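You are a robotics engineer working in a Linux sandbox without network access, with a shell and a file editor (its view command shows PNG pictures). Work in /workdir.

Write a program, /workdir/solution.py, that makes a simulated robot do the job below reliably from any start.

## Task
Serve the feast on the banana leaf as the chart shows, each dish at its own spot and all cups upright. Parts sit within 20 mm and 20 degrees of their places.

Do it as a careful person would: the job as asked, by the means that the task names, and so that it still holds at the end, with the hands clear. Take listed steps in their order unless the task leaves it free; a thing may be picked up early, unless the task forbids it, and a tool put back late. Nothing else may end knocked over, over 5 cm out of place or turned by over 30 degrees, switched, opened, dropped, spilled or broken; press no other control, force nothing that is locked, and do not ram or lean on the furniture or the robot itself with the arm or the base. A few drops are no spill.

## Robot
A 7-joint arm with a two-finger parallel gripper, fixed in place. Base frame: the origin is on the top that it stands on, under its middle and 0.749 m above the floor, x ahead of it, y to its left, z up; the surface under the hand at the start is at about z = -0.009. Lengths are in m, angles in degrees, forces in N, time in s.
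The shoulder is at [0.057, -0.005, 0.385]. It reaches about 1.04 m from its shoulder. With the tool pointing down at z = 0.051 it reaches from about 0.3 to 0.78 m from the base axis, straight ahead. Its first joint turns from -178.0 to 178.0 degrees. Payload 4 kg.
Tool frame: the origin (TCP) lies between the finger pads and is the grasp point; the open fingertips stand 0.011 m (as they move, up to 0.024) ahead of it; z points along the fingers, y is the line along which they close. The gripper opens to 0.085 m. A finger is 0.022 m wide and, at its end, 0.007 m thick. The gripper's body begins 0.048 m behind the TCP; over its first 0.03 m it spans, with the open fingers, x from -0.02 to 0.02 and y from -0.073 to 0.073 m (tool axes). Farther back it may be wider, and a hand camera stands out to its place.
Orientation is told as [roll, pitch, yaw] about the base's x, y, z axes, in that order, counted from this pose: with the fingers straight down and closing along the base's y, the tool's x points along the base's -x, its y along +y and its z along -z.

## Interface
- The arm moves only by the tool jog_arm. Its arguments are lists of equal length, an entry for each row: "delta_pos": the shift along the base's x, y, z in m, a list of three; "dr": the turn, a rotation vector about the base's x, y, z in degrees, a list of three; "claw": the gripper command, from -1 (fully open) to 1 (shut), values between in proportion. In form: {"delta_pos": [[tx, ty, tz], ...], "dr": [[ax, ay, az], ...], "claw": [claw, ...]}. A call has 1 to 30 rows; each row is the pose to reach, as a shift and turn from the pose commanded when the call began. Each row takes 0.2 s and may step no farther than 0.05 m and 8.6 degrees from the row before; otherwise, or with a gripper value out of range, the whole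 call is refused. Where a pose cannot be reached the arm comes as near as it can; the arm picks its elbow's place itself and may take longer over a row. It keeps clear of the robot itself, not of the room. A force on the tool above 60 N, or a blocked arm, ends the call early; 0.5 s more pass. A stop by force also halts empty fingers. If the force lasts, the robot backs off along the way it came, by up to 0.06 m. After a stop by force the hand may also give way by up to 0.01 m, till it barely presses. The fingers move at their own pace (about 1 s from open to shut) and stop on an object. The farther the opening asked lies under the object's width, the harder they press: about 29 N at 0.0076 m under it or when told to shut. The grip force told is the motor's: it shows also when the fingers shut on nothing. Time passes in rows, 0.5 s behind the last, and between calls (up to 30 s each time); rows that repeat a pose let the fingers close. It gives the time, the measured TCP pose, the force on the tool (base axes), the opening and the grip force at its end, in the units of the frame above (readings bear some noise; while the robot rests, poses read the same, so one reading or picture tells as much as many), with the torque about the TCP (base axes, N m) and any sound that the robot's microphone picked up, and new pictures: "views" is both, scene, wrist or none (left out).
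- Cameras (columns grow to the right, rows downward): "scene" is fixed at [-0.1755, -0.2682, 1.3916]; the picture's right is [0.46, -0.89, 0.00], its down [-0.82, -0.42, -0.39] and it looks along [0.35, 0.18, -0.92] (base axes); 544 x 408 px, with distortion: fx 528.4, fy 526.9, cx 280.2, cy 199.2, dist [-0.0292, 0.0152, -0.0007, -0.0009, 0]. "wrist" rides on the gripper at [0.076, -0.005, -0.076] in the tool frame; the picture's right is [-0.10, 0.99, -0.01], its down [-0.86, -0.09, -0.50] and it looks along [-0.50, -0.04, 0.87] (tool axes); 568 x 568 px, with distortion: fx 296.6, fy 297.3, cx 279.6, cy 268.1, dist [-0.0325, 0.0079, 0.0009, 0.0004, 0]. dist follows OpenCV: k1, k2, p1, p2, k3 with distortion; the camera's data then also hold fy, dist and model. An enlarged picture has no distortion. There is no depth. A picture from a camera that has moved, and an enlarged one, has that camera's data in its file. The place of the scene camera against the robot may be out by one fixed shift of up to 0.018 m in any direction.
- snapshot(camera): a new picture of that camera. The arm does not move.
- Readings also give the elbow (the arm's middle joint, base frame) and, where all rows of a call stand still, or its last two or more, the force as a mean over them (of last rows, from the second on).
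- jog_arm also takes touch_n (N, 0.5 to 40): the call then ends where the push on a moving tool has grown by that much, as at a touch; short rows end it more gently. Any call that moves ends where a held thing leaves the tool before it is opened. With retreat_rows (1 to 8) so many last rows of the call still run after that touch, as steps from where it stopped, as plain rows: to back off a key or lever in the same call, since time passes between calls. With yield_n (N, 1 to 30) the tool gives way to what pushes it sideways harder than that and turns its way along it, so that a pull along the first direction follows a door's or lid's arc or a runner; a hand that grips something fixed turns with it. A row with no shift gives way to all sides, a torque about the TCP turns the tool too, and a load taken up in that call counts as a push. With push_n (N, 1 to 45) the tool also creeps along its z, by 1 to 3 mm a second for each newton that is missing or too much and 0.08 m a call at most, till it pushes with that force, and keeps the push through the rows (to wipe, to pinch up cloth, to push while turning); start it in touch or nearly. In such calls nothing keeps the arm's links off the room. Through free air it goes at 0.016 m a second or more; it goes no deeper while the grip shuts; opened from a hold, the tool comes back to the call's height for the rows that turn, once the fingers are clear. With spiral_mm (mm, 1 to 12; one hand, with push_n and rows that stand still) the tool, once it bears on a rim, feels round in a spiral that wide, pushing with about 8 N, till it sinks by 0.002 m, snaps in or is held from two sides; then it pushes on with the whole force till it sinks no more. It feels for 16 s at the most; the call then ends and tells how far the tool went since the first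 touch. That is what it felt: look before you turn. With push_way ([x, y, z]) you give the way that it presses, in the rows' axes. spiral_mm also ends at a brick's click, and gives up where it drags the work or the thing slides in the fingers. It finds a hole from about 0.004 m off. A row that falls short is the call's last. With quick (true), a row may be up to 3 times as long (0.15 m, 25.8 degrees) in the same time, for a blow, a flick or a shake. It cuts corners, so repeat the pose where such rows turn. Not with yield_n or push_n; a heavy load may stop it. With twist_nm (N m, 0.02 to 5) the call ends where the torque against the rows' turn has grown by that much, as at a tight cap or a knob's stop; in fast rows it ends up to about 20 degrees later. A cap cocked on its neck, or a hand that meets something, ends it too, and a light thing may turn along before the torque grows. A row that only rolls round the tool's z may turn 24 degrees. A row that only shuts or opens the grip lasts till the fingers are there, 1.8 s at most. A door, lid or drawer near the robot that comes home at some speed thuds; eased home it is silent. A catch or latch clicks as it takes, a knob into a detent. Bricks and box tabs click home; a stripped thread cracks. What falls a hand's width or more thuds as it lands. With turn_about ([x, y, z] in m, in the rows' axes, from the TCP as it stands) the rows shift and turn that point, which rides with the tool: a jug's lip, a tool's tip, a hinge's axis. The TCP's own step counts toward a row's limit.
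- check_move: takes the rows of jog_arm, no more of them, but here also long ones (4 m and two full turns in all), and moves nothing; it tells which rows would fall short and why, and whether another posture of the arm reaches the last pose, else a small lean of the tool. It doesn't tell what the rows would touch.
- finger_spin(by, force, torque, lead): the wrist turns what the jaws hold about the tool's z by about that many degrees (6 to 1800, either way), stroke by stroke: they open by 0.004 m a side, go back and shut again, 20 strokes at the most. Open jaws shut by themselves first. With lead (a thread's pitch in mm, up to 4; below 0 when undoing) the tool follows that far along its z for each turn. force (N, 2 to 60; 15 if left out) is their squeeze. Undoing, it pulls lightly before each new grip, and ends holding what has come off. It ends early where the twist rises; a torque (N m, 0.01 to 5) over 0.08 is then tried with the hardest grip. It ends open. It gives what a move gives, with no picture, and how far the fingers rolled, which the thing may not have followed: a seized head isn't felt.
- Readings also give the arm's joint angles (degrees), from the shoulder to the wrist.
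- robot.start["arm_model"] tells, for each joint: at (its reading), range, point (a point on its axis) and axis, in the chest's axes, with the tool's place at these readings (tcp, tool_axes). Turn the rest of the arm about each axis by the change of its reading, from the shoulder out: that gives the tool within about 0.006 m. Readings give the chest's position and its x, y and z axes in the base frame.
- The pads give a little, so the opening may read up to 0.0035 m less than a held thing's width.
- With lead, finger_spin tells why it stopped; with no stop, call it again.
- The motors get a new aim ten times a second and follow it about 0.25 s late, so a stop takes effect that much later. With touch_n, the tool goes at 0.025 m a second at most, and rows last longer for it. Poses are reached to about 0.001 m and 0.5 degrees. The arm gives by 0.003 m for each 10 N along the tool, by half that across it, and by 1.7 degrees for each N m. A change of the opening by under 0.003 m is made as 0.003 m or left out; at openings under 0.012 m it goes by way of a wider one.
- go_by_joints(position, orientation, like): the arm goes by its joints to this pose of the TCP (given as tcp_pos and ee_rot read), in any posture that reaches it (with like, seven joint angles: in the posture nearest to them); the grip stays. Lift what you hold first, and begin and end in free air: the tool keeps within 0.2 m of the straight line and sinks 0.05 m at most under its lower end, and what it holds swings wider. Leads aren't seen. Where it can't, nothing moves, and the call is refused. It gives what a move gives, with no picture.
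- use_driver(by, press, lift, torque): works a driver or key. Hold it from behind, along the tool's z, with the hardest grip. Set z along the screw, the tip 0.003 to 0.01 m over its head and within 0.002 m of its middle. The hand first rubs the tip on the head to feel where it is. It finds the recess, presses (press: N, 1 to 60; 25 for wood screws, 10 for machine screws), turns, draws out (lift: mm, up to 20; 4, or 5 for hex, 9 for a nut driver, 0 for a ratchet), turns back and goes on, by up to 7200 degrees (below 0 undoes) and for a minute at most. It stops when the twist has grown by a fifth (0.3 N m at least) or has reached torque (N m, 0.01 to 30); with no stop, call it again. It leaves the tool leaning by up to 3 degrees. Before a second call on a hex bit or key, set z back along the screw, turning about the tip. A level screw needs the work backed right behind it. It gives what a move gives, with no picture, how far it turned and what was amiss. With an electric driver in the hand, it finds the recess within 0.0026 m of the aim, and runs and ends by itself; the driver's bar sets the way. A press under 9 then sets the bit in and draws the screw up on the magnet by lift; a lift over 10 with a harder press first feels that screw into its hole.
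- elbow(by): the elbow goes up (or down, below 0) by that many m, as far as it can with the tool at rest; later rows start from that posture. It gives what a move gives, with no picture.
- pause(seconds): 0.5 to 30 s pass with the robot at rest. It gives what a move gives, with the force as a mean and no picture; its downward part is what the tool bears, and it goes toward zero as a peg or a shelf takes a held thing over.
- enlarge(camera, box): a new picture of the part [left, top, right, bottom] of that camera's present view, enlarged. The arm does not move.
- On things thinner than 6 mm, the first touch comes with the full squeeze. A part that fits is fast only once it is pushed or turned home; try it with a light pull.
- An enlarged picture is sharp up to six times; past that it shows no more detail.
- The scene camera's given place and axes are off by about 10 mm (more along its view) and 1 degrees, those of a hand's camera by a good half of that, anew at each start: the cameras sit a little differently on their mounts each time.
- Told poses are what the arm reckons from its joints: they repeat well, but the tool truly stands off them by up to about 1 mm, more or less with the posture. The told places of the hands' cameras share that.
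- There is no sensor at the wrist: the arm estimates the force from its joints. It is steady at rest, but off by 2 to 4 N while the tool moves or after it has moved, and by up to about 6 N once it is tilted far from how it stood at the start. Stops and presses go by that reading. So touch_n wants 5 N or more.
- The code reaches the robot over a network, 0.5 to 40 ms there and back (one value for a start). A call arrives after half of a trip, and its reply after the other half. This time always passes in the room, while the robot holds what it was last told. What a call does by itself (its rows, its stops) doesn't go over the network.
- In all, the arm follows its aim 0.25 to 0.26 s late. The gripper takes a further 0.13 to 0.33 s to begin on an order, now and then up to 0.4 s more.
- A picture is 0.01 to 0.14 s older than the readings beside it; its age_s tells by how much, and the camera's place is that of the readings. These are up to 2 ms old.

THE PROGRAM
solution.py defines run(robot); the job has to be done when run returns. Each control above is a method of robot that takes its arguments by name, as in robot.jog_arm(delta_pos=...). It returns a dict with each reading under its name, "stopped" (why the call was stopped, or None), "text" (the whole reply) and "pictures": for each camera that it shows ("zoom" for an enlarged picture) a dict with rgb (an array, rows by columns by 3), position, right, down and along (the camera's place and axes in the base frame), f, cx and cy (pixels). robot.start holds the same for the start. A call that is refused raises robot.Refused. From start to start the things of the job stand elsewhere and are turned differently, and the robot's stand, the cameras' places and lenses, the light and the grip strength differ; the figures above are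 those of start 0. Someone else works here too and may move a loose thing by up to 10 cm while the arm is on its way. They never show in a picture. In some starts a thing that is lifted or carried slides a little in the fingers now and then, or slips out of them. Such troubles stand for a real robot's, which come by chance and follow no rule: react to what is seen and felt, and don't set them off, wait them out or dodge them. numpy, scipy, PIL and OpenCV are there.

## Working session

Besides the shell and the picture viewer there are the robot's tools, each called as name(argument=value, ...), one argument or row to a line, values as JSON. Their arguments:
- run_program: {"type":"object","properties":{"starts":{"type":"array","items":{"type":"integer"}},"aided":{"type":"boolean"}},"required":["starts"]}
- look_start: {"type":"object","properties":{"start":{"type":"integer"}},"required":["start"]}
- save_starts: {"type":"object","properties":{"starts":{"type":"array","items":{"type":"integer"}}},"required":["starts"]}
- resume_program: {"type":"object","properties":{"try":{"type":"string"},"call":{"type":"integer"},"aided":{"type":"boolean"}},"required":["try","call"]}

Start 0 reads:
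t: 0.0
tcp_pos: [0.5435, -0.0042, 0.2845]
ee_rot: [0.0, -0.1, 0.0]
ft_force: [0.0, 0.0, 0.0]
ft_torque: [0.0, 0.0, 0.0]
gripper_width: 0.0851
gripper_force: 0.1
joint angles: [-32.2, 41.7, -55.3, 88.4, 35.8, 69.0, 150.6]
elbow: [0.2888, -0.1542, 0.7029]
chest position: [-0.0002, 0.0001, 0.3847]
chest axes: [[1.0, 0.0, 0.0], [0.0, 1.0, 0.0], [0.0, 0.0, 1.0]]
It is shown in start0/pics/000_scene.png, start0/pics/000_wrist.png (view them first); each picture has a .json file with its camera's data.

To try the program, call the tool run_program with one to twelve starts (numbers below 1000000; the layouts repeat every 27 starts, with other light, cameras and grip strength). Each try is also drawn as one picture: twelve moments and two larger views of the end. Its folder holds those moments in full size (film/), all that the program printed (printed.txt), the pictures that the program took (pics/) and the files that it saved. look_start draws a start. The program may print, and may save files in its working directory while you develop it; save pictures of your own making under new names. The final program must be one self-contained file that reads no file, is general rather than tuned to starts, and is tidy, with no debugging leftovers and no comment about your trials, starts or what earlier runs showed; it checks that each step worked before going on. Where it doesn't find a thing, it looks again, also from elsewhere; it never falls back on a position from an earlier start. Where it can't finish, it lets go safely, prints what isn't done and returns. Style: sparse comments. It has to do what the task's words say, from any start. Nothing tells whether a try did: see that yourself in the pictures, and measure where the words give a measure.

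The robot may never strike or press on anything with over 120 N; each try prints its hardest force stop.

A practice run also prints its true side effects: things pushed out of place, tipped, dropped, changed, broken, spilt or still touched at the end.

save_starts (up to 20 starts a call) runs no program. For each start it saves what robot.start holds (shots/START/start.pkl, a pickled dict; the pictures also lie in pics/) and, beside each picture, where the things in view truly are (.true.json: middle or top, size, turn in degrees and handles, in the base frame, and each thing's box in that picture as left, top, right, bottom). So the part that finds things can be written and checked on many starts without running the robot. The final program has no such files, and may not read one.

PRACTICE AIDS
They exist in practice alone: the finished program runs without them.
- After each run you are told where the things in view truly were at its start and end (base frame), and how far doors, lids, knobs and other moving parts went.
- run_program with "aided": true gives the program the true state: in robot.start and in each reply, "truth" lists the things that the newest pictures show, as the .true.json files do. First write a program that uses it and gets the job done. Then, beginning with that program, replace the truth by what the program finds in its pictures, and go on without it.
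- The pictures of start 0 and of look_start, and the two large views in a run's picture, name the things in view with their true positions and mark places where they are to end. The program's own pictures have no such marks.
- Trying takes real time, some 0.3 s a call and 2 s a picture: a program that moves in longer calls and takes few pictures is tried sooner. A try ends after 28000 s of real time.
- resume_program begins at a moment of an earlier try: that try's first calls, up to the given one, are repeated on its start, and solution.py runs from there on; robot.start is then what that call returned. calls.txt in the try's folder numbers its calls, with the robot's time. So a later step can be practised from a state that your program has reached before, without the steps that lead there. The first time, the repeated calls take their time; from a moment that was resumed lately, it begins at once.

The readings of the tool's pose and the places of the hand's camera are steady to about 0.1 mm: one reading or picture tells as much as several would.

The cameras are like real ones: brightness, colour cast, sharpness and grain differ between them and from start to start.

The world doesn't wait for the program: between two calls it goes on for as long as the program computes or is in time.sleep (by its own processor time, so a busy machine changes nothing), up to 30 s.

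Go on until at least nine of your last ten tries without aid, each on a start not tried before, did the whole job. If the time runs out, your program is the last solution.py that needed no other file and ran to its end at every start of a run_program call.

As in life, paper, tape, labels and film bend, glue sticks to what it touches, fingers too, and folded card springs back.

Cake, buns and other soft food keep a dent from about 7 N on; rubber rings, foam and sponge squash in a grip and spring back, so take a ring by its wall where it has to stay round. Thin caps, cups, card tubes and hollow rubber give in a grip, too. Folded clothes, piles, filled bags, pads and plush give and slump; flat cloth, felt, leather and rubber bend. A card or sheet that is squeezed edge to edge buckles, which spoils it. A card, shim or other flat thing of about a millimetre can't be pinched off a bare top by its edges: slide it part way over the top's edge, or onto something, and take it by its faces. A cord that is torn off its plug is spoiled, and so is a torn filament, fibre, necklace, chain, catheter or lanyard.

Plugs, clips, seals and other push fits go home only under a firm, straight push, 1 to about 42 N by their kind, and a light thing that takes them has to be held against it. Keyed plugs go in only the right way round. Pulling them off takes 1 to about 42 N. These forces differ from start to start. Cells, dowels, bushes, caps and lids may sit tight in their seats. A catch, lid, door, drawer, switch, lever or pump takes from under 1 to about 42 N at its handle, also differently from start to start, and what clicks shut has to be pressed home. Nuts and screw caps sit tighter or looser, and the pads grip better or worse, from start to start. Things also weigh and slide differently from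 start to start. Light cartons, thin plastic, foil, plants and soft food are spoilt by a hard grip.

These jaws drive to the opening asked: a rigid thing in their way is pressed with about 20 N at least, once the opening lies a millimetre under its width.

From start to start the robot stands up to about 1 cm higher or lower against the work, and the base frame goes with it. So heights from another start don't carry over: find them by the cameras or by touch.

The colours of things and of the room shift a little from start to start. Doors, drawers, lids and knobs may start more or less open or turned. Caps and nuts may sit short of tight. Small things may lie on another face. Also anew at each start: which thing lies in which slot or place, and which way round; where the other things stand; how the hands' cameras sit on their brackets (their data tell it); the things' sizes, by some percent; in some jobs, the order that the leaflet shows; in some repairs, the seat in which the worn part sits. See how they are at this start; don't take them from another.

```bash
cd /workdir; ls -laR . | head -50; cat start0/pics/*.json; nproc; free -g; python3 -V; python3 -c "import cv2, numpy, scipy; print(cv2.__version__, numpy.__version__, scipy.__version__)"
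```

```text
.:
total 16
drwxr-xr-x  4 agent agent 4096 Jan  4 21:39 .
drwxr-xr-x 22 root  root  4096 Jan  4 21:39 ..
drwxr-xr-x  2 agent agent 4096 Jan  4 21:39 pics
drwxr-xr-x  3 agent agent 4096 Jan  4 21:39 start0

./pics:
total 8
drwxr-xr-x 2 agent agent 4096 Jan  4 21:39 .
drwxr-xr-x 4 agent agent 4096 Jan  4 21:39 ..

./start0:
total 12
drwxr-xr-x 3 agent agent 4096 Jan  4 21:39 .
drwxr-xr-x 4 agent agent 4096 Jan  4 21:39 ..
drwxr-xr-x 2 agent agent 4096 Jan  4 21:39 pics

./start0/pics:
total 848
drwxr-xr-x 2 agent agent   4096 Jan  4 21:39 .
drwxr-xr-x 3 agent agent   4096 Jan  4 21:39 ..
-rw-r--r-- 1 agent agent    280 Jan  1  1970 000_scene.json
-rw-r--r-- 1 agent agent 384304 Jan  1  1970 000_scene.png
-rw-r--r-- 1 agent agent    277 Jan  1  1970 000_wrist.json
-rw-r--r-- 1 agent agent 463381 Jan  1  1970 000_wrist.png
{"position": [-0.1755, -0.2682, 1.3916], "right": [0.4585, -0.8887, 0.0], "down": [-0.8188, -0.4225, -0.3886], "along": [0.3454, 0.1782, -0.9214], "f": 528.4, "cx": 280.2, "cy": 199.2, "fy": 526.9, "dist": [-0.0292, 0.0152, -0.0007, -0.0009, 0], "model": "radial", "age_s": 0.065}{"position": [0.4676, -0.0099, 0.3612], "right": [0.1018, 0.9948, 0.0089], "down": [0.8599, -0.0925, 0.502], "along": [0.5003, -0.0435, -0.8648], "f": 296.6, "cx": 279.6, "cy": 268.1, "fy": 297.3, "dist": [-0.0325, 0.0079, 0.0009, 0.0004, 0], "model": "radial", "age_s": 0.031}2
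               total        used        free      shared  buff/cache   available
Mem:               3           0           3           0           0           3
Swap:              0           0           0
Python 3.13.15
4.12.0 2.3.5 1.16.1
```

View /workdir/start0/pics/000_scene.png

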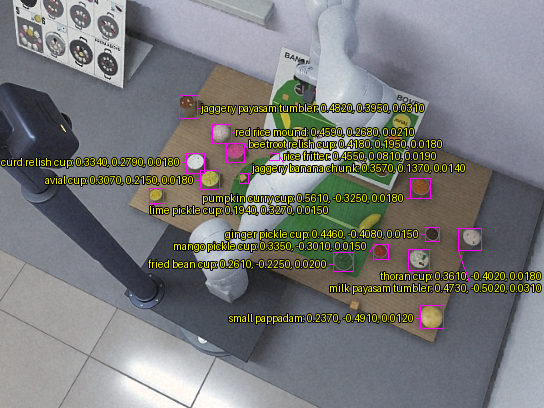

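View /workdir/start0/pics/000_wrist.png

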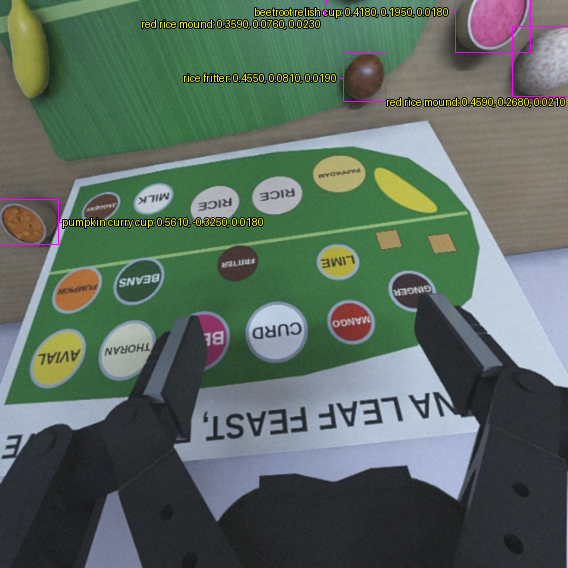

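save_starts(
  starts=[0,1,2,3,4,5,6,7,8,9,10,11],
)

```text
shots/0: start.pkl, pics/000_scene.true.json, pics/000_wrist.true.json
shots/1: start.pkl, pics/000_scene.true.json, pics/000_wrist.true.json
shots/2: start.pkl, pics/000_scene.true.json, pics/000_wrist.true.json
shots/3: start.pkl, pics/000_scene.true.json, pics/000_wrist.true.json
shots/4: start.pkl, pics/000_scene.true.json, pics/000_wrist.true.json
shots/5: start.pkl, pics/000_scene.true.json, pics/000_wrist.true.json
shots/6: start.pkl, pics/000_scene.true.json, pics/000_wrist.true.json
shots/7: start.pkl, pics/000_scene.true.json, pics/000_wrist.true.json
shots/8: start.pkl, pics/000_scene.true.json, pics/000_wrist.true.json
shots/9: start.pkl, pics/000_scene.true.json, pics/000_wrist.true.json
shots/10: start.pkl, pics/000_scene.true.json, pics/000_wrist.true.json
shots/11: start.pkl, pics/000_scene.true.json, pics/000_wrist.true.json
```

look_start(
  start=1,
)

```text
t: 0.0
tcp_pos: [0.4519, 0.1172, 0.3382]
ee_rot: [0.0, 0.0, 0.0]
ft_force: [0.0, 0.0, 0.0]
ft_torque: [0.0, 0.0, 0.0]
gripper_width: 0.0853
gripper_force: 0.0
joint angles: [-17.0, 24.4, -47.4, 97.4, 19.3, 66.7, 144.4]
elbow: [0.2199, -0.0571, 0.7702]
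chest position: [-0.0, -0.0, 0.3849]
chest axes: [[1.0, 0.0, 0.0], [0.0, 1.0, 0.0], [0.0, 0.0, 1.0]]
pictures: runs/002_start1/pics/000_scene.png, runs/002_start1/pics/000_wrist.png
```

```bash
cd /workdir; ls -R shots/0; cat shots/0/pics/000_scene.true.json; echo; cat shots/0/pics/000_wrist.true.json; python3 -c "
import pickle
d=pickle.load(open('shots/0/start.pkl','rb'))
for k,v in d.items():
    if k!='pictures': print(k,repr(v))
for k,v in d['pictures'].items(): print(k,{a:(b if a!='rgb' else b.shape) for a,b in v.items()})
"
```

```text
shots/0:
pics
start.pkl

shots/0/pics:
000_scene.json
000_scene.png
000_scene.true.json
000_wrist.json
000_wrist.png
000_wrist.true.json
{"time_s": 0.0, "things": [{"name": "thoran cup", "centre": [0.361, -0.402, 0.018], "size": [0.051, 0.051, 0.03], "yaw": -25.0, "tilt": 0, "foot_top_z": [0.003, 0.033], "box": [408, 249, 429, 270]}, {"name": "curd relish cup", "centre": [0.334, 0.279, 0.018], "size": [0.051, 0.051, 0.03], "yaw": 165.0, "tilt": 0, "foot_top_z": [0.003, 0.033], "box": [186, 153, 204, 173]}, {"name": "beetroot relish cup", "centre": [0.418, 0.195, 0.018], "size": [0.051, 0.051, 0.03], "yaw": 64.0, "tilt": 0, "foot_top_z": [0.003, 0.033], "box": [226, 143, 244, 162]}, {"name": "avial cup", "centre": [0.307, 0.215, 0.018], "size": [0.051, 0.051, 0.03], "yaw": 159.0, "tilt": 0, "foot_top_z": [0.003, 0.033], "box": [200, 170, 219, 189]}, {"name": "fried bean cup", "centre": [0.261, -0.225, 0.02], "size": [0.051, 0.051, 0.03], "yaw": 45.0, "tilt": 0, "foot_top_z": [0.005, 0.035], "box": [333, 252, 353, 271]}, {"name": "pumpkin curry cup", "centre": [0.561, -0.325, 0.018], "size": [0.051, 0.051, 0.03], "yaw": 74.0, "tilt": 0, "foot_top_z": [0.003, 0.033], "box": [410, 178, 430, 198]}, {"name": "ginger pickle cup", "centre":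 [0.446, -0.408, 0.015], "size": [0.037, 0.037, 0.024], "yaw": 33.0, "tilt": 0, "foot_top_z": [0.003, 0.027], "box": [425, 227, 439, 241]}, {"name": "mango pickle cup", "centre": [0.335, -0.301, 0.015], "size": [0.037, 0.037, 0.024], "yaw": -33.0, "tilt": 0, "foot_top_z": [0.003, 0.027], "box": [373, 244, 388, 259]}, {"name": "lime pickle cup", "centre": [0.194, 0.327, 0.015], "size": [0.037, 0.037, 0.024], "yaw": 23.0, "tilt": 0, "foot_top_z": [0.003, 0.027], "box": [149, 188, 163, 203]}, {"name": "jaggery payasam tumbler", "centre": [0.482, 0.395, 0.031], "size": [0.047, 0.047, 0.056], "yaw": -11.0, "tilt": 0, "foot_top_z": [0.003, 0.059], "box": [179, 95, 197, 118]}, {"name": "milk payasam tumbler", "centre": [0.473, -0.502, 0.031], "size": [0.047, 0.047, 0.056], "yaw": -56.0, "tilt": 0, "foot_top_z": [0.003, 0.059], "box": [458, 228, 481, 250]}, {"name": "red rice mound", "centre": [0.359, 0.076, 0.023], "size": [0.056, 0.056, 0.037], "yaw": 17.0, "tilt": 0, "foot_top_z": [0.005, 0.042]}, {"name": "red rice mound", "centre": [0.459, 0.268, 0.021], "size": [0.056, 0.056, 0.037], "yaw": 72.0, "tilt": 0, "foot_top_z": [0.003, 0.04], "box": [212, 124, 231, 143]}, {"name": "small pappadam", "centre": [0.237, -0.491, 0.012], "size": [0.058, 0.058, 0.019], "yaw": 124.0, "tilt": 0, "foot_top_z": [0.003, 0.022], "box": [420, 305, 443, 328]}, {"name": "rice fritter", "centre": [0.455, 0.081, 0.019], "size": [0.04, 0.04, 0.028], "yaw": 75.0, "tilt": 0, "foot_top_z": [0.005, 0.033], "box": [269, 153, 279, 160]}, {"name": "jaggery banana chunk", "centre": [0.357, 0.137, 0.014], "size": [0.02, 0.02, 0.018], "yaw": -22.0, "tilt": 0, "foot_top_z": [0.005, 0.023], "box": [239, 173, 248, 183]}]}
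{"time_s": 0.0, "things": [{"name": "thoran cup", "centre": [0.361, -0.402, 0.018], "size": [0.051, 0.051, 0.03], "yaw": -25.0, "tilt": 0, "foot_top_z": [0.003, 0.033]}, {"name": "curd relish cup", "centre": [0.334, 0.279, 0.018], "size": [0.051, 0.051, 0.03], "yaw": 165.0, "tilt": 0, "foot_top_z": [0.003, 0.033]}, {"name": "beetroot relish cup", "centre": [0.418, 0.195, 0.018], "size": [0.051, 0.051, 0.03], "yaw": 64.0, "tilt": 0, "foot_top_z": [0.003, 0.033], "box": [455, -27, 530, 52]}, {"name": "avial cup", "centre": [0.307, 0.215, 0.018], "size": [0.051, 0.051, 0.03], "yaw": 159.0, "tilt": 0, "foot_top_z": [0.003, 0.033]}, {"name": "fried bean cup", "centre": [0.261, -0.225, 0.02], "size": [0.051, 0.051, 0.03], "yaw": 45.0, "tilt": 0, "foot_top_z": [0.005, 0.035]}, {"name": "pumpkin curry cup", "centre": [0.561, -0.325, 0.018], "size": [0.051, 0.051, 0.03], "yaw": 74.0, "tilt": 0, "foot_top_z": [0.003, 0.033], "box": [-1, 199, 58, 244]}, {"name": "ginger pickle cup", "centre": [0.446, -0.408, 0.015], "size": [0.037, 0.037, 0.024], "yaw": 33.0, "tilt": 0, "foot_top_z": [0.003, 0.027]}, {"name": "mango pickle cup", "centre": [0.335, -0.301, 0.015], "size": [0.037, 0.037, 0.024], "yaw": -33.0, "tilt": 0, "foot_top_z": [0.003, 0.027]}, {"name": "lime pickle cup", "centre": [0.194, 0.327, 0.015], "size": [0.037, 0.037, 0.024], "yaw": 23.0, "tilt": 0, "foot_top_z": [0.003, 0.027]}, {"name": "jaggery payasam tumbler", "centre": [0.482, 0.395, 0.031], "size": [0.047, 0.047, 0.056], "yaw": -11.0, "tilt": 0, "foot_top_z": [0.003, 0.059]}, {"name": "milk payasam tumbler", "centre": [0.473, -0.502, 0.031], "size": [0.047, 0.047, 0.056], "yaw": -56.0, "tilt": 0, "foot_top_z": [0.003, 0.059]}, {"name": "red rice mound", "centre": [0.359, 0.076, 0.023], "size": [0.056, 0.056, 0.037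], "yaw": 17.0, "tilt": 0, "foot_top_z": [0.005, 0.042], "box": [327, -35, 388, -5]}, {"name": "red rice mound", "centre": [0.459, 0.268, 0.021], "size": [0.056, 0.056, 0.037], "yaw": 72.0, "tilt": 0, "foot_top_z": [0.003, 0.04], "box": [512, 26, 581, 96]}, {"name": "small pappadam", "centre": [0.237, -0.491, 0.012], "size": [0.058, 0.058, 0.019], "yaw": 124.0, "tilt": 0, "foot_top_z": [0.003, 0.022]}, {"name": "rice fritter", "centre": [0.455, 0.081, 0.019], "size": [0.04, 0.04, 0.028], "yaw": 75.0, "tilt": 0, "foot_top_z": [0.005, 0.033], "box": [343, 53, 385, 101]}, {"name": "jaggery banana chunk", "centre": [0.357, 0.137, 0.014], "size": [0.02, 0.02, 0.018], "yaw": -22.0, "tilt": 0, "foot_top_z": [0.005, 0.023]}]}stopped None
text 't: 0.0\ntcp_pos: [0.5435, -0.0042, 0.2845]\nee_rot: [0.0, -0.1, 0.0]\nft_force: [0.0, 0.0, 0.0]\nft_torque: [0.0, 0.0, 0.0]\ngripper_width: 0.0851\ngripper_force: 0.1\njoint angles: [-32.2, 41.7, -55.3, 88.4, 35.8, 69.0, 150.6]\nelbow: [0.2888, -0.1542, 0.7029]\nchest position: [-0.0002, 0.0001, 0.3847]\nchest axes: [[1.0, 0.0, 0.0], [0.0, 1.0, 0.0], [0.0, 0.0, 1.0]]'
t 0.0
tcp_pos [0.5435, -0.0042, 0.2845]
ee_rot [0.0, -0.1, 0.0]
ft_force [0.0, 0.0, 0.0]
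ft_torque [0.0, 0.0, 0.0]
gripper_width 0.0851
gripper_force 0.1
joint angles [-32.2, 41.7, -55.3, 88.4, 35.8, 69.0, 150.6]
elbow [0.2888, -0.1542, 0.7029]
chest position [-0.0002, 0.0001, 0.3847]
chest axes [[1.0, 0.0, 0.0], [0.0, 1.0, 0.0], [0.0, 0.0, 1.0]]
arm_model {'at': [-32.22, 41.67, -55.3, 88.36, 35.83, 69.02, 150.59], 'range': [[-175.0, 175.0], [-126.0, 126.0], [-175.0, 175.0], [2.0, 145.0], [-175.0, 175.0], [-117.0, 117.0], [-175.0, 175.0]], 'point': [[0.06, 0.0, -0.1283], [0.0571, -0.0045, 0.0], [0.1721, -0.0845, 0.1572], [0.289, -0.1539, 0.3178], [0.4573, -0.0532, 0.2469], [0.5434, -0.0045, 0.2091], [0.5435, -0.0043, 0.0416]], 'axis': [[0.0, 0.0, 1.0], [0.5332, 0.846, 0.0], [-0.5625, 0.3545, -0.7469], [-0.216, 0.809, 0.5467], [-0.8138, -0.4585, 0.357], [-0.4909, 0.8712, -0.0001], [-0.001, -0.0004, 1.0]], 'slides': [False, False, False, False, False, False, False], 'tcp': [0.5436, -0.0042, -0.1004], 'tool_axes': [[-1.0, 0.0002, -0.001], [0.0002, 1.0, 0.0004], [0.001, 0.0004, -1.0]]}
scene {'position': array([-0.1755, -0.2682,  1.3916]), 'right': array([ 0.4585, -0.8887,  0.    ]), 'down': array([-0.8188, -0.4225, -0.3886]), 'along': array([ 0.3454,  0.1782, -0.9214]), 'f': 528.4, 'cx': 280.2, 'cy': 199.2, 'fy': 526.9, 'dist': array([-0.0292,  0.0152, -0.0007, -0.0009,  0.    ]), 'model': 'radial', 'age_s': 0.065, 'rgb': (408, 544, 3)}
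wrist {'position': array([ 0.4676, -0.0099,  0.3612]), 'right': array([0.1018, 0.9948, 0.0089]), 'down': array([ 0.8599, -0.0925,  0.502 ]), 'along': array([ 0.5003, -0.0435, -0.8648]), 'f': 296.6, 'cx': 279.6, 'cy': 268.1, 'fy': 297.3, 'dist': array([-0.0325,  0.0079,  0.0009,  0.0004,  0.    ]), 'model': 'radial', 'age_s': 0.031, 'rgb': (568, 568, 3)}
```

View /workdir/runs/002_start1/pics/000_scene.png

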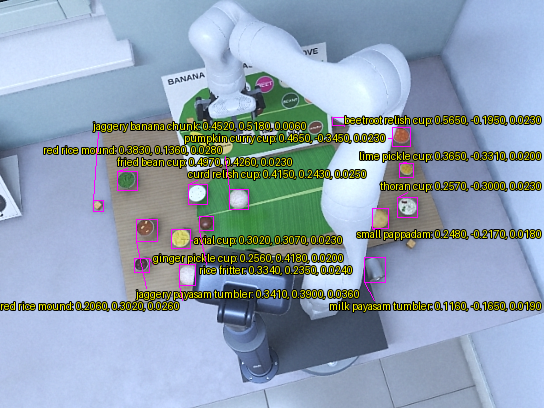

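View /workdir/runs/002_start1/pics/000_wrist.png

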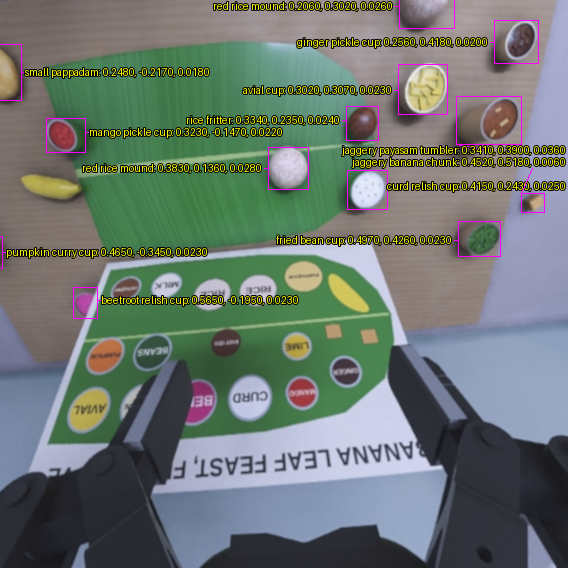

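save_starts(
  starts=[12,13,14,15,16,17,18,19,20,21,22,23,24,25,26],
)

```text
shots/12: start.pkl, pics/000_scene.true.json, pics/000_wrist.true.json
shots/13: start.pkl, pics/000_scene.true.json, pics/000_wrist.true.json
shots/14: start.pkl, pics/000_scene.true.json, pics/000_wrist.true.json
shots/15: start.pkl, pics/000_scene.true.json, pics/000_wrist.true.json
shots/16: start.pkl, pics/000_scene.true.json, pics/000_wrist.true.json
shots/17: start.pkl, pics/000_scene.true.json, pics/000_wrist.true.json
shots/18: start.pkl, pics/000_scene.true.json, pics/000_wrist.true.json
shots/19: start.pkl, pics/000_scene.true.json, pics/000_wrist.true.json
shots/20: start.pkl, pics/000_scene.true.json, pics/000_wrist.true.json
shots/21: start.pkl, pics/000_scene.true.json, pics/000_wrist.true.json
shots/22: start.pkl, pics/000_scene.true.json, pics/000_wrist.true.json
shots/23: start.pkl, pics/000_scene.true.json, pics/000_wrist.true.json
shots/24: start.pkl, pics/000_scene.true.json, pics/000_wrist.true.json
shots/25: start.pkl, pics/000_scene.true.json, pics/000_wrist.true.json
shots/26: start.pkl, pics/000_scene.true.json, pics/000_wrist.true.json
```

```bash
cd /workdir; mkdir -p tmp; cat > tmp/a.py <<'E'
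import pickle,json,cv2,numpy as np
for s in range(27):
    T=json.load(open(f'shots/{s}/pics/000_scene.true.json'))['things']
    d=pickle.load(open(f'shots/{s}/start.pkl','rb'))
    print('START',s,d['tcp_pos'],d['pictures']['scene']['position'],len(T))
    for t in T:
        if s<3 or t['tilt']>2 or 'banana' in t['name'] and 'chunk' not in t['name']: print('   ',t['name'],t['centre'],t['size'],t['yaw'],t['tilt'],t['foot_top_z'], [k for k in t if k not in 'name centre size yaw tilt foot_top_z box'.split()])
for g in range(0,27,4):
    ims=[]
    for s in range(g,g+4):
        d=pickle.load(open(f'shots/{min(s,26)}/start.pkl','rb'))
        ims.append(cv2.resize(d['pictures']['scene']['rgb'][...,::-1],None,fx=1.6,fy=1.6,interpolation=cv2.INTER_CUBIC))
    cv2.imwrite(f'tmp/sc{g}.png',np.vstack([np.hstack(ims[:2]),np.hstack(ims[2:])]))
E
python3 tmp/a.py
```

```text
START 0 [0.5435, -0.0042, 0.2845] [-0.1755 -0.2682  1.3916] 16
    thoran cup [0.361, -0.402, 0.018] [0.051, 0.051, 0.03] -25.0 0 [0.003, 0.033] []
    curd relish cup [0.334, 0.279, 0.018] [0.051, 0.051, 0.03] 165.0 0 [0.003, 0.033] []
    beetroot relish cup [0.418, 0.195, 0.018] [0.051, 0.051, 0.03] 64.0 0 [0.003, 0.033] []
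    avial cup [0.307, 0.215, 0.018] [0.051, 0.051, 0.03] 159.0 0 [0.003, 0.033] []
    fried bean cup [0.261, -0.225, 0.02] [0.051, 0.051, 0.03] 45.0 0 [0.005, 0.035] []
    pumpkin curry cup [0.561, -0.325, 0.018] [0.051, 0.051, 0.03] 74.0 0 [0.003, 0.033] []
    ginger pickle cup [0.446, -0.408, 0.015] [0.037, 0.037, 0.024] 33.0 0 [0.003, 0.027] []
    mango pickle cup [0.335, -0.301, 0.015] [0.037, 0.037, 0.024] -33.0 0 [0.003, 0.027] []
    lime pickle cup [0.194, 0.327, 0.015] [0.037, 0.037, 0.024] 23.0 0 [0.003, 0.027] []
    jaggery payasam tumbler [0.482, 0.395, 0.031] [0.047, 0.047, 0.056] -11.0 0 [0.003, 0.059] []
    milk payasam tumbler [0.473, -0.502, 0.031] [0.047, 0.047, 0.056] -56.0 0 [0.003, 0.059] []
    red rice mound [0.359, 0.076, 0.023] [0.056, 0.056, 0.037] 17.0 0 [0.005, 0.042] []
    red rice mound [0.459, 0.268, 0.021] [0.056, 0.056, 0.037] 72.0 0 [0.003, 0.04] []
    small pappadam [0.237, -0.491, 0.012] [0.058, 0.058, 0.019] 124.0 0 [0.003, 0.022] []
    rice fritter [0.455, 0.081, 0.019] [0.04, 0.04, 0.028] 75.0 0 [0.005, 0.033] []
    jaggery banana chunk [0.357, 0.137, 0.014] [0.02, 0.02, 0.018] -22.0 0 [0.005, 0.023] []
START 1 [0.4519, 0.1172, 0.3382] [-0.131   0.1382  1.3924] 16
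    thoran cup [0.257, -0.3, 0.023] [0.049, 0.049, 0.029] 129.0 0 [0.009, 0.038] []
    curd relish cup [0.415, 0.243, 0.025] [0.049, 0.049, 0.029] -131.0 6 [0.008, 0.042] []
    beetroot relish cup [0.565, -0.195, 0.023] [0.049, 0.049, 0.029] -19.0 0 [0.009, 0.038] []
    avial cup [0.302, 0.307, 0.023] [0.049, 0.049, 0.029] -33.0 0 [0.009, 0.038] []
    fried bean cup [0.497, 0.426, 0.023] [0.049, 0.049, 0.029] -77.0 0 [0.009, 0.038] []
    pumpkin curry cup [0.465, -0.345, 0.023] [0.049, 0.049, 0.029] 126.0 0 [0.009, 0.038] []
    ginger pickle cup [0.256, 0.418, 0.02] [0.036, 0.036, 0.023] 33.0 0 [0.009, 0.032] []
    mango pickle cup [0.323, -0.147, 0.022] [0.036, 0.036, 0.023] -59.0 0 [0.01, 0.034] []
    lime pickle cup [0.365, -0.331, 0.02] [0.036, 0.036, 0.023] 141.0 0 [0.009, 0.032] []
    jaggery payasam tumbler [0.341, 0.39, 0.036] [0.045, 0.045, 0.054] 65.0 0 [0.009, 0.063] []
    milk payasam tumbler [0.116, -0.165, 0.019] [0.045, 0.045, 0.054] -84.0 89 [-0.008, 0.046] []
    red rice mound [0.206, 0.302, 0.026] [0.054, 0.054, 0.036] -76.0 0 [0.009, 0.044] []
    red rice mound [0.383, 0.136, 0.028] [0.054, 0.054, 0.036] -15.0 0 [0.01, 0.046] []
    small pappadam [0.248, -0.217, 0.018] [0.056, 0.056, 0.018] -140.0 0 [0.009, 0.027] []
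    rice fritter [0.334, 0.235, 0.024] [0.039, 0.039, 0.027] -35.0 0 [0.01, 0.037] []
    jaggery banana chunk [0.452, 0.518, 0.006] [0.019, 0.019, 0.017] 38.0 0 [-0.003, 0.015] []
START 2 [0.3765, 0.2867, 0.284] [-0.8363  0.5623  0.5143] 16
    thoran cup [0.521, -0.171, 0.017] [0.048, 0.048, 0.028] 115.0 0 [0.003, 0.031] []
    curd relish cup [0.303, 0.339, 0.019] [0.048, 0.048, 0.028] -13.0 0 [0.005, 0.033] []
    beetroot relish cup [0.522, 0.1, 0.019] [0.048, 0.048, 0.028] -87.0 0 [0.005, 0.033] []
    avial cup [0.054, 0.313, 0.017] [0.048, 0.048, 0.028] -25.0 0 [0.003, 0.031] []
    fried bean cup [0.36, -0.154, 0.017] [0.048, 0.048, 0.028] 161.0 0 [0.003, 0.031] []
    pumpkin curry cup [0.7, 0.038, 0.017] [0.048, 0.048, 0.028] 59.0 0 [0.003, 0.031] []
    ginger pickle cup [-0.056, 0.324, 0.015] [0.035, 0.035, 0.023] 18.0 0 [0.003, 0.026] []
    mango pickle cup [0.585, -0.072, 0.015] [0.035, 0.035, 0.023] 110.0 0 [0.003, 0.026] []
    lime pickle cup [-0.005, 0.36, 0.015] [0.035, 0.035, 0.023] 61.0 0 [0.003, 0.026] []
    jaggery payasam tumbler [0.182, 0.406, 0.03] [0.044, 0.044, 0.053] 5.0 0 [0.003, 0.056] []
    milk payasam tumbler [0.423, 0.065, 0.031] [0.044, 0.044, 0.053] 156.0 0 [0.005, 0.058] []
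    red rice mound [0.169, 0.472, 0.021] [0.053, 0.053, 0.035] 43.0 0 [0.003, 0.038] []
    red rice mound [0.326, 0.209, 0.023] [0.053, 0.053, 0.035] -132.0 0 [0.005, 0.04] []
    small pappadam [0.141, 0.343, 0.012] [0.055, 0.055, 0.018] -18.0 0 [0.003, 0.021] []
    rice fritter [0.433, -0.033, 0.017] [0.038, 0.038, 0.026] -165.0 7 [0.001, 0.034] []
    jaggery banana chunk [0.112, 0.429, 0.012] [0.019, 0.019, 0.017] -171.0 0 [0.003, 0.02] []
START 3 [0.5075, -0.1942, 0.3456] [-0.0518 -0.5899  0.8639] 16
START 4 [0.5866, 0.0101, 0.2472] [ 0.0546 -0.0263  1.0293] 16
START 5 [0.5275, 0.0361, 0.272] [0.0901 0.0133 1.0527] 16
START 6 [0.2942, -0.4567, 0.3155] [0.4959 0.8058 1.0793] 16
    thoran cup [0.425, 0.088, 0.02] [0.05, 0.05, 0.029] 123.0 4 [0.003, 0.037] []
START 7 [0.3667, 0.3318, 0.3413] [0.3158 0.2312 1.0896] 16
    beetroot relish cup [0.232, -0.06, 0.022] [0.054, 0.054, 0.032] 59.0 5 [0.002, 0.041] []
START 8 [-0.0134, 0.4849, 0.269] [0.0205 0.5597 1.0167] 16
START 9 [0.3607, 0.2415, 0.3039] [-0.131   0.5375  0.8229] 16
    milk payasam tumbler [0.418, -0.551, 0.022] [0.048, 0.048, 0.058] -178.0 89 [-0.007, 0.05] []
START 10 [0.3027, 0.3487, 0.2729] [-0.4679  0.8555  0.8213] 16
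    thoran cup [0.336, 0.298, 0.018] [0.047, 0.047, 0.028] 5.0 5 [0.002, 0.035] []
    curd relish cup [0.427, 0.294, 0.018] [0.047, 0.047, 0.028] 175.0 4 [0.002, 0.034] []
START 11 [0.5389, 0.07, 0.3182] [0.0332 0.241  1.0495] 16
    curd relish cup [0.422, 0.527, 0.018] [0.052, 0.052, 0.031] -84.0 5 [0.0, 0.037] []
    small pappadam [0.27, -0.136, 0.003] [0.059, 0.059, 0.019] -3.0 12 [-0.013, 0.019] []
START 12 [0.5519, -0.0886, 0.3457] [-1.5505  0.5988  1.2038] 16
START 13 [0.2449, -0.3618, 0.3369] [ 0.3526 -0.3608  1.1046] 16
    rice fritter [0.416, 0.2, 0.018] [0.04, 0.04, 0.028] -119.0 6 [0.001, 0.035] []
START 14 [0.1949, 0.4165, 0.3366] [-0.6897  0.4299  1.0626] 16
    small banana [0.469, 0.148, 0.017] [0.082, 0.027, 0.027] -156.0 0 [0.003, 0.03] []
START 15 [0.4653, 0.2643, 0.2718] [0.226  0.4941 0.6841] 16
    thoran cup [0.158, 0.333, 0.021] [0.047, 0.047, 0.028] 115.0 5 [0.004, 0.037] []
    red rice mound [0.116, 0.624, 0.018] [0.052, 0.052, 0.034] 63.0 20 [-0.01, 0.046] []
START 16 [0.4986, -0.1457, 0.3349] [-0.1864 -0.2223  1.413 ] 16
START 17 [0.5396, -0.0693, 0.3189] [-0.2062  0.0949  1.4089] 16
    avial cup [0.269, -0.502, 0.019] [0.051, 0.051, 0.03] -69.0 22 [-0.008, 0.045] []
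    fried bean cup [0.128, -0.317, 0.018] [0.051, 0.051, 0.03] -88.0 19 [-0.005, 0.041] []
    small banana [0.391, -0.318, 0.022] [0.08, 0.027, 0.027] 149.0 0 [0.009, 0.035] []
START 18 [0.5437, -0.0031, 0.3449] [0.0216 0.4092 1.0221] 16
START 19 [0.5398, -0.0596, 0.2667] [0.3807 0.5826 0.9223] 16
    thoran cup [0.421, 0.083, 0.021] [0.05, 0.05, 0.03] -179.0 3 [0.005, 0.038] []
    jaggery payasam tumbler [0.519, -0.017, 0.034] [0.046, 0.046, 0.055] -36.0 4 [0.004, 0.064] []
START 20 [0.4785, 0.2996, 0.307] [-0.0409 -0.2993  1.3475] 16
    red rice mound [-0.112, 0.269, 0.021] [0.052, 0.052, 0.034] -163.0 15 [-0.005, 0.047] []
START 21 [0.4925, 0.0341, 0.3426] [-0.21   -0.1937  1.3618] 16
START 22 [0.4572, -0.3393, 0.2899] [0.5433 0.7451 1.0396] 16
START 23 [0.5396, 0.0651, 0.2391] [-0.2493 -0.1952  1.3385] 16
    mango pickle cup [0.272, -0.286, 0.021] [0.038, 0.038, 0.025] -110.0 9 [0.004, 0.037] []
START 24 [0.4209, 0.1902, 0.2491] [-0.1646  0.6567  0.8044] 16
    jaggery payasam tumbler [0.056, 0.5, 0.013] [0.046, 0.046, 0.055] 95.0 89 [-0.014, 0.04] []
    red rice mound [0.412, 0.583, 0.015] [0.055, 0.055, 0.036] 82.0 14 [-0.011, 0.041] []
    small pappadam [0.377, -0.352, 0.004] [0.056, 0.056, 0.019] -117.0 14 [-0.015, 0.022] []
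START 25 [0.1021, -0.4486, 0.3163] [0.047  0.0968 1.0653] 16
    jaggery banana chunk [0.078, 0.284, 0.006] [0.02, 0.02, 0.018] 10.0 90 [-0.004, 0.016] []
START 26 [0.4314, -0.3301, 0.2877] [-0.0784  0.0977  1.3603] 16
    curd relish cup [0.438, 0.08, 0.027] [0.052, 0.052, 0.031] 88.0 4 [0.009, 0.045] []
    small pappadam [0.078, -0.453, 0.013] [0.06, 0.06, 0.02] -62.0 18 [-0.009, 0.035] []
```

View /workdir/tmp/sc0.png

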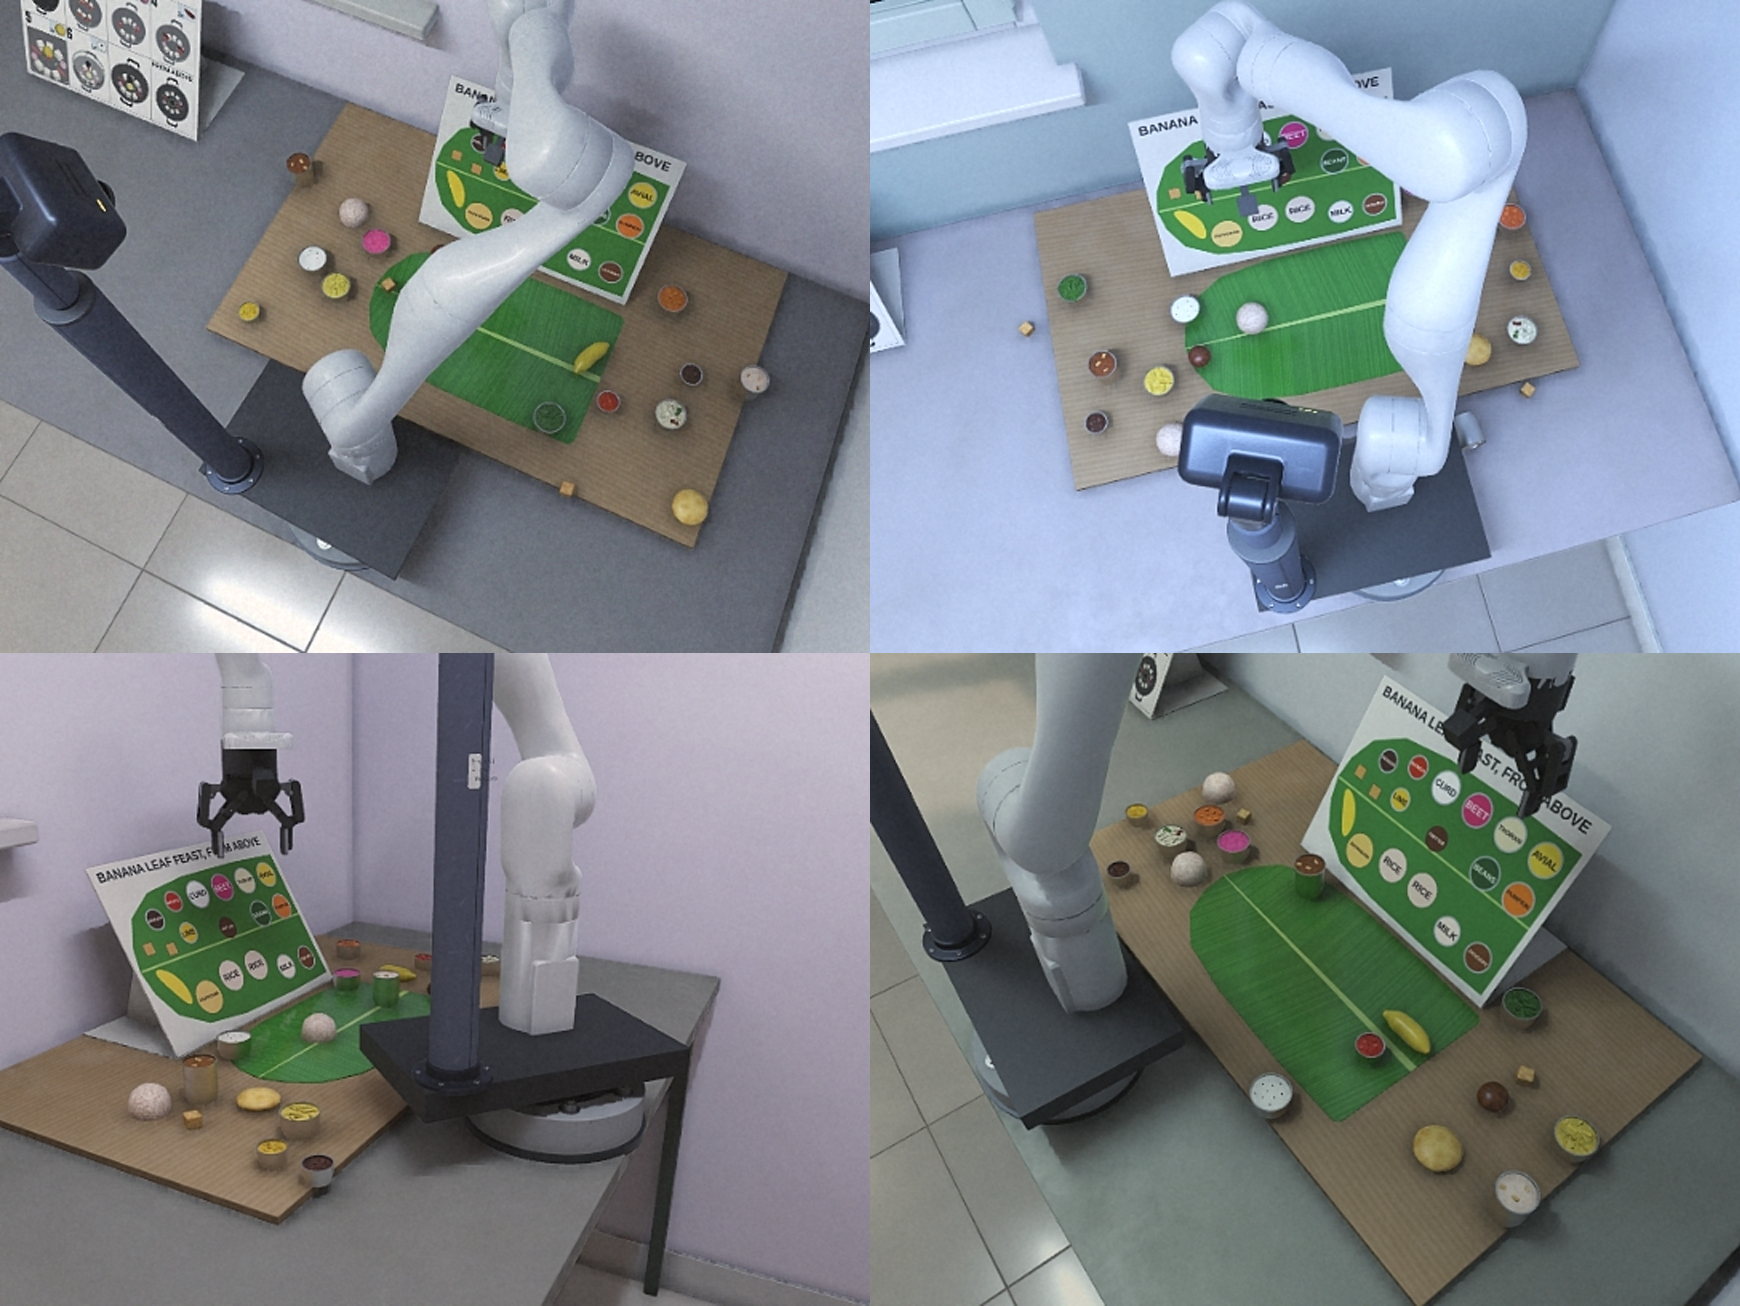

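```bash
cd /workdir; cat > tmp/a.py <<'E'
import pickle,json,cv2,numpy as np
for g in (4,16):
    ims=[]
    for s in range(g,g+12):
        d=pickle.load(open(f'shots/{min(s,26)}/start.pkl','rb'))
        im=d['pictures']['scene']['rgb'][...,::-1].copy()
        cv2.putText(im,str(s),(5,25),0,0.9,(0,0,255),2)
        ims.append(im)
    cv2.imwrite(f'tmp/sc{g}.png',np.vstack([np.hstack(ims[i:i+3]) for i in (0,3,6,9)]))
E
python3 tmp/a.py
```

```text
(no output)
```

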